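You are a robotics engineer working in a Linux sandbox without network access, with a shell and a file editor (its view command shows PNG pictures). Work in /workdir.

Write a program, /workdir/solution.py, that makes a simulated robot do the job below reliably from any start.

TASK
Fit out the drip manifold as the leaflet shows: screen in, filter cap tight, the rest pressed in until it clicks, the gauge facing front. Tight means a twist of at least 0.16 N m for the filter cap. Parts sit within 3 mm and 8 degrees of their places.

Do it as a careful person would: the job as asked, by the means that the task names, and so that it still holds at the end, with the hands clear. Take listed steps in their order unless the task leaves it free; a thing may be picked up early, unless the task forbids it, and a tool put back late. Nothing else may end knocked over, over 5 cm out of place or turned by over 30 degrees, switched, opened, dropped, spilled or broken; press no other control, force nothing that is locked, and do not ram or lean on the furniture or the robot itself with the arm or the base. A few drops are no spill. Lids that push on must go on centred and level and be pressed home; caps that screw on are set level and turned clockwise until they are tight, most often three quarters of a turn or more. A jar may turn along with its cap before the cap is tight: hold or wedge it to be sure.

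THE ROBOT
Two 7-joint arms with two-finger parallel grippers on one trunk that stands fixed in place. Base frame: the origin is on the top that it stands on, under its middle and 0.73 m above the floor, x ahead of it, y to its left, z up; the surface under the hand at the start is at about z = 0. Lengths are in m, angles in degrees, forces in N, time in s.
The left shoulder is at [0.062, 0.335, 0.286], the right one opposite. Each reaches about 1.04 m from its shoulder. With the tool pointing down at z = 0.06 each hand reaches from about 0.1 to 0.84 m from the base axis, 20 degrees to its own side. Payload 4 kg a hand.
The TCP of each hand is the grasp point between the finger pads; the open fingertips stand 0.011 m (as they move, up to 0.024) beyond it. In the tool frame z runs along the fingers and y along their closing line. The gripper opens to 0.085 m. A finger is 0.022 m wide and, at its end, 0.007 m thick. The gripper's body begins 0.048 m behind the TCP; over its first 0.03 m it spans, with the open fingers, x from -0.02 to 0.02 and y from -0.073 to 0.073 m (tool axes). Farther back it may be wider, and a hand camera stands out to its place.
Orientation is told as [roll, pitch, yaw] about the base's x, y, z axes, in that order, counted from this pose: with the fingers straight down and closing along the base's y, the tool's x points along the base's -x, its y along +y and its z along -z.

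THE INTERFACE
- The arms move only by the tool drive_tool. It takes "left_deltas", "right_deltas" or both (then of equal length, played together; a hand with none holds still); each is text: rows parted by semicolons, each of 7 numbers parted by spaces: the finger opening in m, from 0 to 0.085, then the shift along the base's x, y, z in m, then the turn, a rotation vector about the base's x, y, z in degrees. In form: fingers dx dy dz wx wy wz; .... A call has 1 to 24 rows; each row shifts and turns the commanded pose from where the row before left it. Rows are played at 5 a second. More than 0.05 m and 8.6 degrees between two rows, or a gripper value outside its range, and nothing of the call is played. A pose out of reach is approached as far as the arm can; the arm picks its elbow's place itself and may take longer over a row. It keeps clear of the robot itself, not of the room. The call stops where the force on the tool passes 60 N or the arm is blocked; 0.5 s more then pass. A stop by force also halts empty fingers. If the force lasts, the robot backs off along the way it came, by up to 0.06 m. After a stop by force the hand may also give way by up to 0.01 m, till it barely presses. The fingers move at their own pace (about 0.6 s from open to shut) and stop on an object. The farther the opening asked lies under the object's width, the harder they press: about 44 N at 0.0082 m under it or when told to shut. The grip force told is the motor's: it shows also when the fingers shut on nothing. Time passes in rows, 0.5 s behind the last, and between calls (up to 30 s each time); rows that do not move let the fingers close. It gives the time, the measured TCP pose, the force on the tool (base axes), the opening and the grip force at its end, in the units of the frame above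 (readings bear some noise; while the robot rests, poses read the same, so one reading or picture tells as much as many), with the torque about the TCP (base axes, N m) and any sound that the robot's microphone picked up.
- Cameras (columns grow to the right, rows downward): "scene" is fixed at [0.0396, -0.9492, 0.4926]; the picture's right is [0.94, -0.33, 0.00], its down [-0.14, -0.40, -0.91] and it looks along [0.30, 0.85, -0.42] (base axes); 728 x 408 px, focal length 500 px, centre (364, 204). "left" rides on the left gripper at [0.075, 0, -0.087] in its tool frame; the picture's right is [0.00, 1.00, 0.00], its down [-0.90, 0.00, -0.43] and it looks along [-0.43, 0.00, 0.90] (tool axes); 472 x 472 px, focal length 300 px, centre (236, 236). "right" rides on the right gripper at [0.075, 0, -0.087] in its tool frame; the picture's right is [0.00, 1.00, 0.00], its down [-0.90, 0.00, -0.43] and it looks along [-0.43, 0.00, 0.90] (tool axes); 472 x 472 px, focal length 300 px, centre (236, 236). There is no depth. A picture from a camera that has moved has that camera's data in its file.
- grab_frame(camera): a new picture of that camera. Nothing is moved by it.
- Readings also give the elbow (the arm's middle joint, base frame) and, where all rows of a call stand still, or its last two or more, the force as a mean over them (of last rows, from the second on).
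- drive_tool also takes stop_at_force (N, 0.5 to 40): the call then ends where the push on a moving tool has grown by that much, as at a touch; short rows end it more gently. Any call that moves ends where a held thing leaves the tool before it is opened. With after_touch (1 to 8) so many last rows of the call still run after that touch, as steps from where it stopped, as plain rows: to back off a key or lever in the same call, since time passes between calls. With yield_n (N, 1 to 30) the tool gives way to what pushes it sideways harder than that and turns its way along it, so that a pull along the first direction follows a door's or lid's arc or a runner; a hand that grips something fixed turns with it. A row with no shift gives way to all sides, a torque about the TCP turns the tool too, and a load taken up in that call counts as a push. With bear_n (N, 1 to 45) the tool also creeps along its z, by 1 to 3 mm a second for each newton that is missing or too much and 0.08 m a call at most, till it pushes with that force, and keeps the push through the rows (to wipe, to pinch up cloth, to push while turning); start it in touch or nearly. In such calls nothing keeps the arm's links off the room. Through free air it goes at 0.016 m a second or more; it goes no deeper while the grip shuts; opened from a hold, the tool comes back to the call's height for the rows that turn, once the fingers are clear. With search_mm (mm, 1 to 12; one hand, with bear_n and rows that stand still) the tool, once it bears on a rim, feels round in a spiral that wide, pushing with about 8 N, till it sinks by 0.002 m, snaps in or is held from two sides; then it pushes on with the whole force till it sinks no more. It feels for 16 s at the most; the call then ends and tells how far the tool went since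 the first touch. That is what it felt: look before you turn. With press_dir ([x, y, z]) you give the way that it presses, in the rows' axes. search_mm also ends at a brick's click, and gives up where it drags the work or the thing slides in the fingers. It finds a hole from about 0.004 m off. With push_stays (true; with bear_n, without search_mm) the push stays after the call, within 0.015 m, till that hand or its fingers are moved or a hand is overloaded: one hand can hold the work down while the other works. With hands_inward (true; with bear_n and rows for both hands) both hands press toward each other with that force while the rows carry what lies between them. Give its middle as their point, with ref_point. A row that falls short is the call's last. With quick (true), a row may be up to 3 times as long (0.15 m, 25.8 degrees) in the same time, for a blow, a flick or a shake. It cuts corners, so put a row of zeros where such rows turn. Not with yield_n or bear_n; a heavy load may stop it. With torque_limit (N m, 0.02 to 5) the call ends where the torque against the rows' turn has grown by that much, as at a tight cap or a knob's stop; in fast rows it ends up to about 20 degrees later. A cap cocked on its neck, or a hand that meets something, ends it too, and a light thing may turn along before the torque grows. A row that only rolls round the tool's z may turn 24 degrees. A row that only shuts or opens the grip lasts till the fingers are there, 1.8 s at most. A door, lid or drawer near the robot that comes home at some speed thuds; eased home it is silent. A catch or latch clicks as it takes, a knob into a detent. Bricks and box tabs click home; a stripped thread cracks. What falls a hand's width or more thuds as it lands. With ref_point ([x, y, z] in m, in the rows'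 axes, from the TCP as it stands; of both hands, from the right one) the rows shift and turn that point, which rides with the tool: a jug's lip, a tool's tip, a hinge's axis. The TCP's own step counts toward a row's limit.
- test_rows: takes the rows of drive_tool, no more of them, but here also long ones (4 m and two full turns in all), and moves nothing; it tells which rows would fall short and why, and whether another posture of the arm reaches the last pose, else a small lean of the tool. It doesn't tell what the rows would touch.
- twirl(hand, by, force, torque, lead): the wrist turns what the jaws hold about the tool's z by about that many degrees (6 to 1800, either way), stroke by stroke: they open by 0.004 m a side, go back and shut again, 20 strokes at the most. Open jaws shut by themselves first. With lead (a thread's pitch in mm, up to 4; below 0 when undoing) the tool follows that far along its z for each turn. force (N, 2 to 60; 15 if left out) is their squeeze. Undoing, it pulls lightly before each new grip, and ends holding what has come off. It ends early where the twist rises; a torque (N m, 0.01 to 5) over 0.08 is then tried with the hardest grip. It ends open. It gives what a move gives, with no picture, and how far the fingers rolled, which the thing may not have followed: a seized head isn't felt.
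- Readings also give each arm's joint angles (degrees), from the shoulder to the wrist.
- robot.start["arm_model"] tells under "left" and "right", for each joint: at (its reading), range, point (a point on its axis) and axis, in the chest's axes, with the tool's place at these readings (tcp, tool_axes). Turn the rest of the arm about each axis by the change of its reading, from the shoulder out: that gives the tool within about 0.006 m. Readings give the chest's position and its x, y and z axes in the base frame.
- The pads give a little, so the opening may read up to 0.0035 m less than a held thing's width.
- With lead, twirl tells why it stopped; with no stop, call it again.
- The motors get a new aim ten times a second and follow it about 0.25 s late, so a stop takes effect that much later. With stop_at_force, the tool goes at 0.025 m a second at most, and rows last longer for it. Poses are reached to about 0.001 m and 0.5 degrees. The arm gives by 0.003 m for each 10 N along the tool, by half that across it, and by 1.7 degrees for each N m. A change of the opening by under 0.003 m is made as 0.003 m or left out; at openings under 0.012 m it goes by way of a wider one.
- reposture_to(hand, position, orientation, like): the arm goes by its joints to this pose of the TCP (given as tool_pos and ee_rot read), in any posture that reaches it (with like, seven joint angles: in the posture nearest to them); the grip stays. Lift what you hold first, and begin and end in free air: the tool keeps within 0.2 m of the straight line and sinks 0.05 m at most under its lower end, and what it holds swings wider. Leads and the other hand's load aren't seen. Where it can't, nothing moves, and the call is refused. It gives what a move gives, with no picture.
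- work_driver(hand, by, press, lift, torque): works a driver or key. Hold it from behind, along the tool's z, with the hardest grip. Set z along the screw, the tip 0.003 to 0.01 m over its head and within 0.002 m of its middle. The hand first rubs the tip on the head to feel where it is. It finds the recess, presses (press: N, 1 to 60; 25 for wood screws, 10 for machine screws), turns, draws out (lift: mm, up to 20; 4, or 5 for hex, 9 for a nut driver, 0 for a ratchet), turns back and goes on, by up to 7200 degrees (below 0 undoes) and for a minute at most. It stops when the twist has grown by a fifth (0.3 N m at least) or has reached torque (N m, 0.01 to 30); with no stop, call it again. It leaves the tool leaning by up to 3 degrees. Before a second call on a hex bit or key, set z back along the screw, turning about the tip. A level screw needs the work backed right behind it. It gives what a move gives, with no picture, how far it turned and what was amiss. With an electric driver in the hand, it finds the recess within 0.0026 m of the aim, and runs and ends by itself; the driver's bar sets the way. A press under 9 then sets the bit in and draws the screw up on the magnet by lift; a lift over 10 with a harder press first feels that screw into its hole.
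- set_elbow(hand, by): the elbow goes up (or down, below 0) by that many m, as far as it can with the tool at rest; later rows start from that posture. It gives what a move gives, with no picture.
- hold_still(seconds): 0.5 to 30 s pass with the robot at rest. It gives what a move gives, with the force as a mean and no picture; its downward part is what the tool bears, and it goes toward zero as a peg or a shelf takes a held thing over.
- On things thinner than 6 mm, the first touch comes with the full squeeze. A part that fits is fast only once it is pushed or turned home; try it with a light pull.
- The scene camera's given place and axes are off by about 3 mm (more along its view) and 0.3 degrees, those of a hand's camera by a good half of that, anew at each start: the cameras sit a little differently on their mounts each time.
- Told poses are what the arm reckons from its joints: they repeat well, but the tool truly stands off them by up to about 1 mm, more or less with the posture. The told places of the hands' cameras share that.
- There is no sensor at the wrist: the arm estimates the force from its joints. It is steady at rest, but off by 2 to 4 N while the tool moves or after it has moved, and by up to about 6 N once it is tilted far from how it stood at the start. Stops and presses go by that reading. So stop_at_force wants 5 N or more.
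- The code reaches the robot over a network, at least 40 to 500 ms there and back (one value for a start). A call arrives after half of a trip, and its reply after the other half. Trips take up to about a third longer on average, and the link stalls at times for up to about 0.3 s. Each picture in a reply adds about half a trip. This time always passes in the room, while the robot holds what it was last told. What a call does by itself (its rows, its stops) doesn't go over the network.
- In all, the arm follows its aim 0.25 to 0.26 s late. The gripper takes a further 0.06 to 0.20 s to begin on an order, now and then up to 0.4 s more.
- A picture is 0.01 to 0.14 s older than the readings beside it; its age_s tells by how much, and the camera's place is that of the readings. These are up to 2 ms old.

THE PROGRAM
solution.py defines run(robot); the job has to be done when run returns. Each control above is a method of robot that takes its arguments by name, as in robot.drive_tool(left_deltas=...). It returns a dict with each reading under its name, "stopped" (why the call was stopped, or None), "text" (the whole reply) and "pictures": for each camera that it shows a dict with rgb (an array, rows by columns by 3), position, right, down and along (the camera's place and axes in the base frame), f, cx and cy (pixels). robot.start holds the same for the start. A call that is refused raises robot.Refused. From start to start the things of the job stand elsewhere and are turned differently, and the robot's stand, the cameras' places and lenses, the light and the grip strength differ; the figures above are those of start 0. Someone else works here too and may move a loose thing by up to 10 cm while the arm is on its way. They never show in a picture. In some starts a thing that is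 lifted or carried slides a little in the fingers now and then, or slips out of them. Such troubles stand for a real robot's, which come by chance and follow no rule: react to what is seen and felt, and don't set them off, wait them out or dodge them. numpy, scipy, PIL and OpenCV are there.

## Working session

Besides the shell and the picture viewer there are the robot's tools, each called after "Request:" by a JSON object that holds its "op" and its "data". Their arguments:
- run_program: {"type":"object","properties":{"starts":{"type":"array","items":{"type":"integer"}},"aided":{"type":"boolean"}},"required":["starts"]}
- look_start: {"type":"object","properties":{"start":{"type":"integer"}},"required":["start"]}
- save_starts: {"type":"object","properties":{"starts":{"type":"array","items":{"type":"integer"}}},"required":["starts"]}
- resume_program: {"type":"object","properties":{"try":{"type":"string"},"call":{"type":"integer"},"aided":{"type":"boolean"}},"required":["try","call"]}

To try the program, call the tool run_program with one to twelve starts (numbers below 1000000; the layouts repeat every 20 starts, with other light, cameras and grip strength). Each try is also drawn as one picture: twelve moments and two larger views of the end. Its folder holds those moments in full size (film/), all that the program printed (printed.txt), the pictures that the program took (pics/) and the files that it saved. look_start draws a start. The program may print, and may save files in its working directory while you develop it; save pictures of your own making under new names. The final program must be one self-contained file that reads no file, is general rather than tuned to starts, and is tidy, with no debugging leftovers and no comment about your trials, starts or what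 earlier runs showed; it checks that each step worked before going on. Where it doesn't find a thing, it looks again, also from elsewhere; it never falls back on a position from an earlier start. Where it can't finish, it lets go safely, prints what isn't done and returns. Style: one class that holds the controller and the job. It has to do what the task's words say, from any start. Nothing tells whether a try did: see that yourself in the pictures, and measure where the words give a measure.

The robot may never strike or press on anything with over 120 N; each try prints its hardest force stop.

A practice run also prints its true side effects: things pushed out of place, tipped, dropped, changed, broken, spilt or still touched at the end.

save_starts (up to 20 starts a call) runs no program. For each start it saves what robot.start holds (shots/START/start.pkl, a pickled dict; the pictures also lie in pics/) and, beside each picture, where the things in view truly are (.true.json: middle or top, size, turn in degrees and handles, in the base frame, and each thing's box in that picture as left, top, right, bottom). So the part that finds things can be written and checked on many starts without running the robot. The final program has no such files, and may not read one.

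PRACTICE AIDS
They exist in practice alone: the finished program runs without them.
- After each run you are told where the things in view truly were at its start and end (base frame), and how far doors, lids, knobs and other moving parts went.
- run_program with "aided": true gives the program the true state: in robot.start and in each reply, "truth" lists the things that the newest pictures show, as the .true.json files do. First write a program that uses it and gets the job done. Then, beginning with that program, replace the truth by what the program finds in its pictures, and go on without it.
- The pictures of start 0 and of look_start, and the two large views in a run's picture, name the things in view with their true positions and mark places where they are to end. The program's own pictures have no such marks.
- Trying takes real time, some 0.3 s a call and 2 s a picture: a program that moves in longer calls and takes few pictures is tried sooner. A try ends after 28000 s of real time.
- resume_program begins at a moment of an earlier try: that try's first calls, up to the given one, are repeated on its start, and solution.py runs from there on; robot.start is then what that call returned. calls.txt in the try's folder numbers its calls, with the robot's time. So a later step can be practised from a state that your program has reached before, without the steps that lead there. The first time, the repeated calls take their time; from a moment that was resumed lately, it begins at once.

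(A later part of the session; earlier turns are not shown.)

```bash
cd /workdir; sed -n 1,620p solution.py
```

```text
"""Fits out the drip manifold as its leaflet shows.

Lengths are in mm and angles in degrees; metres appear only in the calls to the robot.
Things are found by fitting models made of convex solids to the hand cameras' pictures.
"""
from contextlib import suppress
from functools import lru_cache
from itertools import chain, product
from types import SimpleNamespace as Bag

import cv2
import numpy as np
from scipy.spatial import ConvexHull
from scipy.spatial.transform import Rotation

X, Y, UP = np.eye(3)
DOWN = np.diag([-1., 1., -1.])


# ---------------------------------------------------------------- geometry

def unit(vector):
    return vector / np.linalg.norm(vector, axis=-1, keepdims=True)


def turn(vector):
    return Rotation.from_rotvec(vector, degrees=True).as_matrix()


def about(axis, angle):
    return turn(np.multiply.outer(angle, axis))


def turn_vector(matrix):
    return Rotation.from_matrix(matrix).as_rotvec(degrees=True)


def frame(rotation=np.eye(3), position=(0, 0, 0)):
    """One or many 4 x 4 poses."""
    pose = np.zeros(np.broadcast_shapes(np.shape(rotation)[:-2], np.shape(position)[:-1]) + (4, 4))
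    pose[..., :3, :3], pose[..., :3, 3], pose[..., 3, 3] = rotation, position, 1
    return pose


def shifted(pose, shift):
    return frame(pose[..., :3, :3], pose[..., :3, 3] + shift)


def carry(pose, points):
    return points @ np.swapaxes(pose[..., :3, :3], -1, -2) + pose[..., None, :3, 3]


def gap(a, b):
    """Distance and angle between two poses."""
    return np.linalg.norm(a[:3, 3] - b[:3, 3]), np.linalg.norm(turn_vector(a[:3, :3] @ b[:3, :3].T))


def close(a, b, distance, angle):
    return np.less(gap(a, b), (distance, angle)).all()


def solid(tone, points):
    points = np.array(points, float)
    return Bag(tone=tone, points=points, planes=np.unique(ConvexHull(points).equations.round(6), axis=0))


def block(tone, x, y, z):
    return solid(tone, list(product(x, y, z)))


def prism(corners, top):
    return solid('', [(*corner, z) for corner in corners for z in (0, top)])


def rounded(tone, x, y, z, radius):
    """A block with rounded edges."""
    corners = np.array(list(product(*(np.array([x, y, z]) + (radius, -radius)))))
    signs, ways = np.array(list(product((-1, 1), repeat=3))), unit(np.vstack([np.eye(3), 1 - np.eye(3)]))
    return solid(tone, np.vstack([corners + radius * signs * way for way in ways]))


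def turned(tone, profile, at=(0, 0), axis='z', sides=24):
    """A solid of revolution from (height, radius) pairs."""
    ring = np.arange(sides) * 2 * np.pi / sides
    points = np.array([(at[0] + r * np.cos(a), at[1] + r * np.sin(a), h) for h, r in profile for a in ring])
    return solid(tone, points[:, {'x': [2, 0, 1], 'y': [0, 2, 1], 'z': [0, 1, 2]}[axis]])


def rod(tone, span, radius, at=(0, 0), axis='z', sides=24):
    return turned(tone, [(h, radius) for h in span], at, axis, sides)


def bore(top, radius, at):
    return rod('hole', (top, top + .1), radius, at, sides=16)


def placed(solids, pose):
    inverse = np.linalg.inv(pose)
    clouds = [carry(pose, s.points) for s in solids]
    return [Bag(tone=s.tone, points=c, planes=s.planes @ inverse, top=round(c[:, 2].max()))
            for s, c in zip(solids, clouds)]


def skin(solids, step):
    """Points on the solids' faces, about a step apart."""
    points = []
    for s in solids:
        for a, b, c in s.points[ConvexHull(s.points).simplices]:
            n = int(max(np.linalg.norm([a - b, b - c, c - a], axis=1)) / step * 2) + 1
            points += [a + (b - a) * i / n + (c - a) * j / n for i in range(n + 1) for j in range(n + 1 - i)]
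    points = np.vstack([s.points for s in solids] + [points])
    return points[np.unique((points / step).round(), axis=0, return_index=True)[1]]


# ---------------------------------------------------------------- the things of the job

COLOURS = dict(black=(50, 48, 48), grey=(82, 82, 82), plate=(164, 164, 164), white=(205, 202, 195),
               orange=(205, 110, 60), red=(200, 50, 42), blue=(60, 100, 190), green=(45, 140, 60),
               yellow=(205, 155, 35), mesh=(140, 140, 140), wood=(165, 133, 95), hole=(25, 25, 25),
               mat=(126, 142, 141))

MAT_TOP, RACK_TOP, PORT_TOP = 9, 24, 67
RACK_HOLES = list(product((-100, -20), (-255.5, -302.5, -349.5, -396.5)))
BOARD = ([block('mat', (-170, 170), (-430, 430), (0, MAT_TOP)), block('wood', (0, 40), (230, 290), (MAT_TOP, RACK_TOP))]
         + [block('wood', (x - 14, x + 14), (-411, -241), (MAT_TOP, RACK_TOP)) for x in (-100, -20)]
         + [bore(RACK_TOP, 3.5, at) for at in RACK_HOLES])

# The bench round the board, in the board's frame: wall, window and cloth.
BENCH = [block('', (370, 600), (-900, 900), (0, 900)), block('', (-700, 600), (612, 1000), (0, 900)),
         prism([(48, -503), (10, -540), (-100, -580), (-162, -560), (-157, -465), (-40, -433)], 10),
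         prism([(44, -500), (14, -534), (-100, -576), (-162, -560), (-157, -515), (-140, -472), (-42, -440)], 30),
         prism([(16, -504), (-82, -566), (-156, -552), (-152, -518), (-110, -486), (-48, -462)], 55)]
MAT, TABLE = np.array([170, 430]), np.array([[-425, -600], [375, 600]])

# The leaflet, from the middle of its foot: the sheet, steps that cover its slope, and what lies behind its pictures.
SHEET = [solid('white', [(z * .578 + x, y, z) for x in (0, 3) for y in (-210, 210) for z in (0, 275)])]
SLOPE = ([block('', (z * .578 - 4.5, 180), (-217, 217), (0, z + 3)) for z in range(0, 45, 3)]
         + [block('', (z * .578 - 8, 180), (-232, 232), (0, z + 15)) for z in range(45, 280, 15)])
PICTURES = [solid('', [(x, y, z) for y in (-210, 210) for x, z in ((16, 0), (170, 0), (170, 280), (152, 280))])]

# What the hands keep out of until the board has been seen, in the base frame.
UNEXPLORED = [block('', (100, 700), (-700, 700), (0, 110)), block('', (620, 900), (-900, 900), (0, 900)),
              block('', (-400, 900), (520, 1000), (0, 900))]

# The manifold's x runs from the inlet to the outlets, its y to its back; z counts from the table.
PORTS = [(x, y) for y in (35, -35) for x in (62, 100, 138, 176)]
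MANIFOLD = ([block('plate', (-199.6, 199.2), (-64.3, 64.3), (17.8, 18.3)),
             rod('orange', (-200, -178), 7.8, (0, 44), 'x', 16),
             rod('grey', (-178, 38), 11.35, (0, 44), 'x', 16),
             rod('grey', (-46, 46), 12.9, (30, 44), 'y', 16),
             rod('grey', (-156, -124), 14.3, (0, 44), 'x', 16),
             rod('grey', (50, 64), 9, (-140, 0), sides=16),
             block('yellow', (-144.5, -135.5), (-2.45, 2.45), (64, 74)),
             rod('grey', (18.5, 67.6), 23.8, (-78, 0)), rod('grey', (67.6, 76.3), 21.2, (-78, 0)),
             bore(76.3, 16.4, (-78, 0)),
             rod('yellow', (53, 68), 9, (-12, 0), sides=16), bore(68, 5.6, (-12, 0))]
            + [rod('grey', span, radius, (y, 44), 'x', 16)
               for y in (35, -35) for span, radius in (((38, 186), 11.35), ((186, 198), 13.4))]
            + [rod('white', (54, PORT_TOP), 7.75, at, sides=16) for at in PORTS]
            + [bore(PORT_TOP, 3.2, at) for at in PORTS])
BRACKETS = [block('', (x - 4, x + 4), (y - 14, y + 14), (18, 44))
            for x, y in [(-166, 0), *product((81, 157), (35, -35))]]

UPRIGHT, LYING, LYING_OVER, INVERTED = about(X, [0., 90., -90., 180.])


def part(solids, key, rests, spins, holds, seat, racked=None, topples=()):
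    """A kind of part, with its z pointing up when it is fitted.

    key: the solid by whose colour it is spotted; rests: (turn, height of the middle) as it may stand or lie;
    spins: how many turns about z leave it alike; holds: (closing axis, z of the grip point, how far the fingertips
    reach past it, use); seat: the height of its middle when fitted, and where it first meets the manifold;
    racked: the height of its middle where it may stand in a hole of the board; topples: (turn, height of the middle)
    from which it falls onto its handier side when it is let go.
    """
    return Bag(solids=solids, key=solids[key], rests=rests, spins=frame(about(UP, np.arange(spins) * 360. / spins)),
               round=spins > 2, barbed=spins > 2 and racked is not None, holds=holds, seat=seat[0], entry=seat[1],
               racked=racked, topples=list(topples), points=np.vstack([s.points for s in solids]))


def skew_holds(z, depth):
    """Holds for getting a small lying part out of a tight spot."""
    return [(about(X, angle) @ Y, z, depth, 'shift' if angle == 90 else 'free')
            for angle in range(-75, 91, 15) if angle]


def dripper(colour):
    return part([turned('black', [(-17, 1.8), (-15, 2.8), (-7, 2.8)], sides=12), rod('black', (-7, -2), 9.4),
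                 turned(colour, [(-2, 9.5), (7.3, 9.5), (9.3, 7.5)]),
                 turned(colour, [(9.3, 3), (14, 3), (17, 1.9)], sides=12)],
                key=2, rests=[(LYING, 9.5)], spins=24, seat=(74, 84), racked=30,
                holds=[(Y, 3, 7.5, 'fit'), *skew_holds(0, 6.5)])


KINDS = {
    'screen': part([rod('red', (-31, -23), 15), rod('mesh', (-23, 23), 14.5),
                    turned('red', [(23, 15.1), (29.5, 15.1), (31, 13.6)])],
                   key=2, rests=[(UPRIGHT, 31), (LYING, 15)], spins=24, seat=(60, 107.3),
                   holds=[(Y, 26, 7, 'fit'), (Y, 10, 11, 'shift')]),
    'cap': part([turned('black', [(-16, 26.1), (11.7, 26.2), (14, 24.5), (16, 15)])],
                key=0, rests=[(UPRIGHT, 16), (LYING, 26), (INVERTED, 16)], spins=24, seat=(83, 91),
                holds=[(Y, 2, 7, 'screw'), (Y, 0, 11, 'shift')]),
    'handle': part([block('red', (-8.5, 8.5), (-7.4, 7.4), (-10, 2.5)),
                    rounded('red', (-8.6, 8.6), (-7.4, 7.4), (2, 8.6), 1.8),
                    rounded('red', (-26, 26), (-3, 3), (-6.8, 10), 2.1)],
                   key=0, rests=[(UPRIGHT, 10), (LYING, 7.5), (INVERTED, 10)], spins=2, seat=(74, 84),
                   holds=[(Y, -1, 6, 'fit'), (X, 6, 6, 'shift'), (X, -4.5, 6.5, 'shift'), (UP, 0, 6.2, 'shift'),
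                          *((about(Y, angle) @ UP, 0, 6.2, 'free') for angle in (-30, -15, 15, 30))]),
    'gauge': part([turned('black', [(-8.9, 20.9), (6.5, 20.9), (8.9, 19.2)], (0, 10.9), 'y'),
                   rod('white', (-9, -8.9), 18.7, (0, 10.9), 'y'),
                   rod('yellow', (-15, -9), 4.3, sides=12), rod('yellow', (-21, -15), 6.8, sides=12),
                   turned('yellow', [(-32, 2.7), (-30, 3.6), (-21, 3.6)], sides=12)],
                  key=0, rests=[(LYING, 9), (LYING_OVER, 9)], spins=1, seat=(88, 100),
                  holds=[(Y, 14, 10, 'fit'), (X, 11, 7.3, 'fit'), (UP, 0, 6, 'shift'),
                         *((about(Y, angle) @ X, 11, 7, 'free') for angle in (-50, -25, 25, 50))],
                  racked=45, topples=[(about(X, 12), 32)]),
    'blue': dripper('blue'), 'green': dripper('green'), 'yellow': dripper('yellow'),
    'stopper': part([turned('black', [(-12.5, 1.8), (-10.5, 2.8), (-2.3, 2.8)], sides=12),
                     turned('black', [(-2.3, 8.15), (9.3, 8.15), (12.5, 6.3)])],
                    key=1, rests=[(LYING, 8), (INVERTED, 12.5)], spins=24, seat=(69.5, 79.5), racked=26,
                    holds=[(Y, 7.5, 6.3, 'fit'), (Y, 4, 6.3, 'shift'), (Y, -2, 6.8, 'shift'), *skew_holds(3, 5.8)]),
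}

DRIPPERS = 'yellow', 'blue', 'green'

# The leaflet's steps: their parts and places on the manifold. The gauge's dial looks along -y, to the front.
STEPS = [[('screen', (-78, 0))], [('cap', (-78, 0))], [('handle', (-140, 0))], [('gauge', (-12, 0))],
         list(zip(('yellow', 'blue', 'green', 'stopper'), PORTS[:4])),
         list(zip(('blue', 'green', 'stopper', 'yellow'), PORTS[4:]))]
SEATS = [seat for step in STEPS for seat in step]

# What has to be in place first: the cap shuts the screen in, and the fingers need room to turn it.
AFTER = dict(cap='screen', handle='cap', gauge='cap')

# ---------------------------------------------------------------- the robot

UPPER_ARM, FOREARM, HAND = 420.9, 314.3, 309.5
SHOULDER = {'left': np.array([60, 330, 285.8]), 'right': np.array([60, -330, 285.8])}
SIDE, OTHER = {'left': 1, 'right': -1}, {'left': 'right', 'right': 'left'}
OPEN, SHUT = 85, 3
LENS, GAZE = np.array([75, 0, -87]), np.array([-.431, 0, .902])

# The mast with the plate that juts out from it, and the posts under the shoulders.
OVERHANG = 86
TRUNK = ([rod('', (0, 900), 52), block('', (-120, 76), (-28, 28), (OVERHANG, 900))]
         + [rod('', (0, 900), 50, at[:2]) for at in SHOULDER.values()])

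# Azimuth toward the arm's own side, shoulder, elbow and the wrist's three joints: limits, and the easy range.
LIMITS = np.array([[-100, 8, 25, -135, -110, -152], [125, 100, 142.5, 135, 110, 152]])
EASY = np.array([[-80, 14, 50, -90, 12, -125], [100, 85, 130, 90, 98, 125]])


def postures(hand, poses):
    """The joint angles for tool poses with the elbow up, for both ways that the wrist may bend."""
    wrist = poses[..., :3, 3] - HAND * poses[..., :3, 2] - SHOULDER[hand]
    reach = np.linalg.norm(wrist, axis=-1)
    elbow = np.arccos(np.clip((reach ** 2 - UPPER_ARM ** 2 - FOREARM ** 2) / (2 * UPPER_ARM * FOREARM), -1, 1))
    slant = np.arccos(wrist[..., 2] / reach)
    shoulder = slant - np.arctan2(FOREARM * np.sin(elbow), UPPER_ARM + FOREARM * np.cos(elbow))
    azimuth = np.arctan2(wrist[..., 1], wrist[..., 0])
    m = about(Y, -np.degrees(shoulder + elbow)) @ about(UP, -np.degrees(azimuth)) @ poses[..., :3, :3] @ about(UP, 180)
    return np.degrees([np.stack([azimuth * SIDE[hand], shoulder, elbow,
                                 np.arctan2(way * m[..., 1, 2], way * m[..., 0, 2]),
                                 way * np.arccos(np.clip(m[..., 2, 2], -1, 1)),
                                 np.arctan2(way * m[..., 2, 1], -way * m[..., 2, 0])], -1) for way in (1, -1)])


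def arm_at(hand, joints):
    """The elbow's place and the tool's pose for joint angles."""
    azimuth, shoulder, elbow, roll, bend, spin = joints.T
    upper = about(UP, azimuth * SIDE[hand]) @ about(Y, shoulder)
    fore = upper @ about(Y, elbow)
    tool = fore @ about(UP, roll) @ about(Y, bend) @ about(UP, spin + 180)
    joint = SHOULDER[hand] + UPPER_ARM * upper[..., 2]
    return joint, frame(tool, joint + FOREARM * fore[..., 2] + HAND * tool[..., 2])


def distance_to_arm(hand, pose, others):
    """How far the other hand, at each of some poses, keeps from the middle line of an arm with its tool at a pose."""
    elbow, wrist = arm_at(hand, postures(hand, pose)[0])[0], pose[:3, 3] - HAND * pose[:3, 2]
    arm = np.vstack([np.linspace(a, b, 4) for a, b in ((elbow, SHOULDER[hand]), (elbow, wrist), (wrist, pose[:3, 3]))])
    return np.linalg.norm(carry(others, np.outer((-100, -200, -HAND), UP))[:, :, None] - arm, axis=-1).min((1, 2))


def strain(joints):
    """0 for an easy posture, about 1 more for each joint at its limit, infinite beyond."""
    excess = np.maximum(((joints[..., None, :] - EASY) / (LIMITS - EASY)).max(-2), 0)
    singular = (abs(joints[..., 4]) < 12) & (abs(joints[..., 3]) > 25)
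    return np.where((excess.max(-1) > 1) | singular, np.inf, excess.sum(-1) + 1.5 * (joints[..., 4] < 0))
< truncated lines 290-343 >
...ck=[(r + b + .035 + gloom) / .02, (.1 + gloom - chroma) / .03, (100 - bright) / 12],
                 white=[(bright - 105) / 20, (.16 - chroma) / .03, (r + .03) / .02],
                 mat=[(-r - .06) / .03, (.1 - abs(b)) / .03], metal=[(.055 - chroma) / .02])
    return {tone: np.clip(np.min(test, axis=0), -1, 1).astype('f4') for tone, test in tests.items()}


def project(view, points):
    local = (points - view.eye) @ view.axes.T
    return local[..., :2] / np.maximum(local[..., 2:], 1) * view.focal + view.centre


def rays(view, pixels):
    return np.c_[(pixels - view.centre) / view.focal, np.ones(len(pixels))] @ view.axes


def sample(image, pixels):
    pixels = pixels.astype('f4')
    return cv2.remap(image, pixels[..., 0], pixels[..., 1], cv2.INTER_LINEAR)


def in_sight(view, pixels):
    column, row = np.clip(pixels.round(), 0, np.subtract(view.free.shape[::-1], 1)).astype(int).T
    return view.free[row, column] > .5


def paint(solids, pose, view, corner=(0, 0), shape=None):
    """A picture of the solids' numbers, counted from 1."""
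    canvas = np.zeros(shape or view.image.shape[:2], np.uint8)
    clouds = [carry(pose, s.points) for s in solids]
    for i in np.argsort([-np.linalg.norm(c.mean(0) - view.eye) for c in clouds]):
        if ((clouds[i] - view.eye) @ view.axes[2]).max() > 10:
            hull = cv2.convexHull(((project(view, clouds[i]) - corner) * 8).round().astype('i4'))
            cv2.fillConvexPoly(canvas, hull, int(i) + 1, shift=3)
    return canvas


def of_tone(canvas, solids, tone):
    return np.array([0] + [s.tone == tone for s in solids], 'f4')[canvas]


def grown(mask, pixels):
    return cv2.dilate(mask.astype('u1'), np.ones((2 * pixels + 1,) * 2, 'u1')) > 0


def nearest_solid(solids, eye, directions, lengths=1e6):
    """Which solid each ray meets first; len(solids) for none."""
    depth = np.full((len(solids) + 1, len(directions)), np.inf)
    depth[-1] = lengths
    directions = unit(directions)
    for i, s in enumerate(solids):
        middle = s.points.mean(0) - eye
        radius = np.linalg.norm(s.points - eye - middle, axis=1).max()
        near = np.flatnonzero(middle @ middle - (directions @ middle) ** 2 < radius ** 2)
        slope = directions[near] @ s.planes[:, :3].T + 1e-12
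        t = -(s.planes[:, :3] @ eye + s.planes[:, 3]) / slope
        entry, leave = np.where(slope < 0, t, -np.inf).max(1), np.where(slope > 0, t, np.inf).min(1)
        depth[i, near] = np.where((entry < leave) & (entry > 0), entry, np.inf)
    return depth.argmin(0)


def in_line(eye, points, solids):
    """Whether none of some solids is between an eye and each point."""
    return nearest_solid(solids, eye, points - eye, np.linalg.norm(points - eye, axis=1)) == len(solids)


def in_range(view, points, solids, farthest=500, flattest=.5):
    """Whether each point is near, seen from above and not hidden by some solids."""
    sight = points - view.eye
    near, steep = np.linalg.norm(sight, axis=1) < farthest, unit(sight)[:, 2] < -flattest
    return near & steep & in_line(view.eye, points, solids)


def shows_well(view, points, solids):
    """Whether a small thing at each point would be plain to see and whole in the picture."""
    whole = [in_sight(view, project(view, points + 15 * way)) for way in (X, -X, Y, -Y)]
    return in_range(view, points, solids, 420, .6) & np.all(whole, axis=0)


def outline(solids, view, step, hidden_by=()):
    """Visible points where a solid's silhouette borders on another tone: points, picture normals, tones."""
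    found = [np.zeros((0, 6))]
    for i, s in enumerate(solids):
        if ((s.points - view.eye) @ view.axes[2]).min() > 15:
            pixels = project(view, s.points)
            a = cv2.convexHull(pixels.astype('f4'), returnPoints=False)[:, 0]
            b = np.roll(a, -1)
            side = pixels[b] - pixels[a]
            length = np.linalg.norm(side, axis=1) + 1e-9
            ends = np.r_[0, np.cumsum(length)]
            along = np.arange(step / 2, ends[-1], step)
            j = np.searchsorted(ends, along) - 1
            share = ((along - ends[j]) / length[j])[:, None]
            found.append(np.c_[s.points[a[j]] * (1 - share) + s.points[b[j]] * share,
                               side[j, 1] / length[j], -side[j, 0] / length[j], np.full(len(j), i)])
    found = np.vstack(found)
    found = found[in_sight(view, project(view, found[:, :3]))]
    points, normals, own = found[:, :3], found[:, 3:5], found[:, 5].astype(int)
    pixels = project(view, points)
    inside = nearest_solid([*solids, *hidden_by], view.eye, rays(view, pixels - .1 * normals)).clip(0, len(solids))
    outside = nearest_solid(solids, view.eye, rays(view, pixels + normals))
    tones = np.array([s.tone for s in solids] + [''])
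    keep = (inside == own) & (tones[inside] != tones[outside])
    return points[keep], normals[keep], tones[inside[keep]], tones[outside[keep]]


def find_edges(view, pixels, normals, inside, outside, reach):
    """The offset along each normal to the edge between the two tones, and how clear that edge is."""
    offsets = np.arange(-reach - 1.5, reach + 1.6, .5)
    spots = (pixels[:, None] + offsets[:, None] * normals[:, None]).astype('f4')
    profile = cv2.remap(view.image, spots[..., 0], spots[..., 1], cv2.INTER_CUBIC, borderMode=cv2.BORDER_REPLICATE)
    beyond = np.array([COLOURS.get(tone, seen) for tone, seen in zip(outside, profile[:, -3:].mean(1))])
    level = (profile * unit(np.array([COLOURS[tone] for tone in inside]) - beyond + 1e-6)[:, None]).sum(2)
    drop = level[:, :-2] - level[:, 2:]
    j = drop[:, 1:-1].argmax(1) + 1
    before, peak, after = (drop[np.arange(len(j)), j + k] for k in (-1, 0, 1))
    weight = np.where((peak >= before) & (peak >= after) & (peak > 5), np.minimum(peak / 25, 1), 0)
    between = np.clip((before - after) / np.minimum(before - 2 * peak + after, -1e-6), -1, 1)
    return offsets[j + 1] + .25 * between, weight


def adjusted(view, lens):
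    """The view with its camera shifted and turned in the camera's own axes."""
    return Bag(**{**vars(view), 'eye': view.eye + lens[:3] @ view.axes, 'axes': turn(lens[3:]).T @ view.axes})


def fit(solids, pose, views, spread, reaches, axes=np.eye(3), wobble=.4, lens_spread=1e-3, step=2., hidden_by=(),
        all_ways=False):
    """Fits a thing's outline to the edges in some views.

    spread tells how far the pose may be off (three shifts and three turns, in the given axes), wobble how far each
    view's place, and lens_spread each hand's camera. Gives the pose, the share of each view's outline that lies on
    an edge (with all_ways: in the direction where that is least), and each hand's camera correction.
    """
    hands = list(SIDE)
    sigma = np.r_[spread, np.tile(lens_spread * np.array([1.5, 1.5, 1.5, .2, .2, .2]), 2),
                  np.full(3 * len(views), wobble + 1e-3)]
    state, start = np.zeros(len(sigma)), pose
    for reach in reaches:
        model, rows, errors, weights, support = placed(solids, pose), [np.zeros((0, len(sigma)))], [], [], []
        for i, view in enumerate(views):
            lens, own = 6 + 6 * hands.index(view.hand), 18 + 3 * i
            view = adjusted(view, state[lens:lens + 6])
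            view.eye = view.eye + state[own:own + 3]
            points, normals, inside, outside = outline(model, view, step, hidden_by)
            if len(points) < 8:
                support.append(np.nan)
                continue
            error, weight = find_edges(view, project(view, points), normals, inside, outside, reach)
            local = (points - view.eye) @ view.axes.T
            slope = np.c_[normals, -(normals * local[:, :2]).sum(1) / local[:, 2]] * view.focal / local[:, 2:]
            world = slope @ view.axes
            row = np.zeros((len(points), len(sigma)))
            row[:, :6] = np.c_[world @ axes, np.radians(np.cross(points - pose[:3, 3], world)) @ axes]
            row[:, lens:lens + 6] = -np.c_[slope, np.radians(np.cross(local, slope))]
            row[:, own:own + 3] = -world
            rows.append(row), errors.extend(error), weights.extend(weight)
            matched = (weight > 0) & (abs(error) < 1)
            ways = about(UP, np.arange(0, 180, 15))[:, :2, 0]
            shares = (normals @ ways.T) ** 2 if all_ways else np.ones((len(points), 1))
            support.append((matched @ shares / (shares.sum(0) + 1e-9)).min())
        rows, errors, change = np.vstack(rows), np.array(errors), np.zeros(len(sigma))
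        for _ in range(4):
            weight = np.square(weights) / (1 + ((errors - rows @ change) / (reach / 3)) ** 2)
            change = np.linalg.solve(rows.T @ (rows * weight[:, None]) + np.diag(sigma ** -2.),
                                     rows.T @ (errors * weight) - state / sigma ** 2)
        state += change
        pose = frame(turn(axes @ state[3:6]) @ start[:3, :3], start[:3, 3] + axes @ state[:3])
    return pose, np.array(support), dict(zip(hands, state[6:18].reshape(2, 6)))


def top_view(views, tone, height, cell=4):
    """A tone as seen from above at some height, each spot taken from the view that looks down on it most steeply."""
    x, y = np.meshgrid(np.arange(-100, 800, cell), np.arange(-800, 800, cell))
    spots = np.stack([x, y, np.full(x.shape, height)], -1)
    merged, best = np.zeros(x.shape, 'f4'), np.zeros(x.shape)
    for view in views:
        pixels = project(view, spots)
        steep = unit(view.eye - spots)[..., 2] * (sample(view.free, pixels) > .5)
        merged, best = np.where(steep > best, sample(view.tones[tone], pixels), merged), np.maximum(steep, best)
    return merged, spots


def find_plate(views, tone, half, height, yaws, farthest=np.inf, cell=4):
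    """How well a rectangle of some tone matches, and where; what lies beyond the farthest x doesn't count."""
    merged, spots = top_view(views, tone, height, cell)
    merged[spots[..., 0] > farthest] = 0
    size = [max(abs(about(UP, yaws)[:, k, :2]) @ half) // cell + 6 for k in (0, 1)]
    grid = np.stack(np.meshgrid(*(np.arange(-n, n + 1) * cell for n in size)), -1)
    best = (-np.inf, None)
    for yaw in yaws:
        outside = (abs(grid @ about(UP, yaw)[:2, :2]) - half).max(-1)
        pattern = ((outside < 0) * 1. - ((outside > 4) & (outside < 20))).astype('f4')
        score = cv2.filter2D(merged, -1, pattern, borderType=cv2.BORDER_CONSTANT) / abs(pattern).sum()
        if score.max() > best[0]:
            best = score.max(), frame(about(UP, yaw), spots.reshape(-1, 3)[score.argmax()] * (1, 1, 0))
    return best


def on_level(view, pixel, height):
    ray = rays(view, np.reshape(pixel, (1, 2)))[0]
    return view.eye + ray * (height - view.eye[2]) / min(ray[2], -.05)


def grounds(supports, point, slack=5):
    """The heights of the flat things that may be under a point."""
    beyond = {s.top: np.inf for s in supports}
    for s in supports:
        beyond[s.top] = min(beyond[s.top], (s.planes[abs(s.planes[:, 2]) < .5] @ np.r_[point, 1]).max())
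    lowest = max([top for top in beyond if beyond[top] < -slack], default=0)
    return [lowest] + [top for top in beyond if top > lowest and beyond[top] < slack]


def likeness(solids, pose, view):
    """How well the pixels well inside a thing show its tones, from -1 to 1, and the pixels that it covers."""
    canvas, votes = paint(solids, pose, view) * (view.free > 0), []
    for tone in {s.tone for s in solids} & set(view.tones):
        votes.extend(view.tones[tone][cv2.erode(of_tone(canvas, solids, tone), np.ones((3, 3), 'u1')) > 0])
    return (np.mean(votes) if len(votes) > 25 else np.nan), canvas > 0


def blobs(view, kind, taken):
    """Middles of the patches that have the colour and about the size of the kind's key solid."""
    patch = (cv2.GaussianBlur(view.tones[kind.key.tone], (0, 0), 1) > 0) & (view.free > 0) & ~taken
    depth = cv2.distanceTransform(patch.astype('u1'), cv2.DIST_L2, 5)
    half = np.ptp(kind.key.points, axis=0) / 2
    rows, columns = np.nonzero((depth >= cv2.dilate(depth, np.ones((5, 5), 'u1'))) & (depth > 2))
    found = []
    for i in np.argsort(-depth[rows, columns]):
        pixel = np.array([columns[i], rows[i]], float)
        scale = view.focal / ((on_level(view, pixel, 20) - view.eye) @ view.axes[2])
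        if all(np.linalg.norm(pixel - other) > 1.2 * half.max() * scale for other in found):
            if .55 * half.min() < depth[rows[i], columns[i]] / scale < 1.6 * half.max():
                found.append(pixel)
    return found


def ways_to_rest(kind, place, supports):
    """The (turn, height of the middle) with which a part may rest; place gives its spot for a turn and a height."""
    if kind.racked and grounds(supports, place(UPRIGHT, kind.racked)) == [RACK_TOP]:
        ways = [(UPRIGHT, kind.racked)]
    else:
        ways = []
    return ways + [(rest, z + height) for rest, height in kind.rests for z in {0} | {s.top for s in supports}
                   if z in grounds(supports, place(rest, z + height)) and not (ways and rest[2, 2] < -.9)]


def guesses(view, kind, pixel, supports):
    """The poses in which a resting part would best cover the patch at a pixel."""
    key, found = kind.key.points.mean(0), []
    for rest, height in ways_to_rest(kind, lambda rest, z: on_level(view, pixel, z + (rest @ key)[2]), supports):
        middle = on_level(view, pixel, height + (rest @ key)[2])
        scale = view.focal / ((middle - view.eye) @ view.axes[2])
        half, play = int(np.linalg.norm(kind.points - key, axis=1).max() * scale * 1.15) + 2, int(8 * scale)
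        side = 2 * (half + play) + 1
        crops = {s.tone: cv2.getRectSubPix(view.tones[s.tone], (side, side), tuple(pixel))
                 for s in kind.solids if s.tone in view.tones}
        ring = []
        for yaw in [0.] if kind.round and abs(rest[2, 2]) > .9 else np.arange(0, 360, 15.):
            rotation = about(UP, yaw) @ rest
            pose = frame(rotation, middle - rotation @ key)
            canvas = paint(kind.solids, pose, view, pixel - half, (2 * half + 1,) * 2)
            score = sum(cv2.matchTemplate(crop, of_tone(canvas, kind.solids, tone), cv2.TM_CCORR)
                        for tone, crop in crops.items())
            _, top, _, at = cv2.minMaxLoc(score)
            ring.append((top, frame(rotation, on_level(view, pixel + at - play, middle[2]) - rotation @ key)))
        found += [ring[i] for i in range(len(ring))
                  if ring[i][0] >= max(1, ring[i - 1][0], ring[(i + 1) % len(ring)][0])]
    found.sort(key=lambda guess: -guess[0])
    return [pose for score, pose in found[:5] if score > .7 * found[0][0]]


def levelled(kind, pose):
    """The same pose of a round part, spun so that its y axis is level."""
    axis = pose[:3, 2]
    if not kind.round or abs(axis[2]) > .999:
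        return pose
    side = unit(np.cross(UP, axis))
    return frame(np.c_[np.cross(side, axis), side, axis], pose[:3, 3])
```

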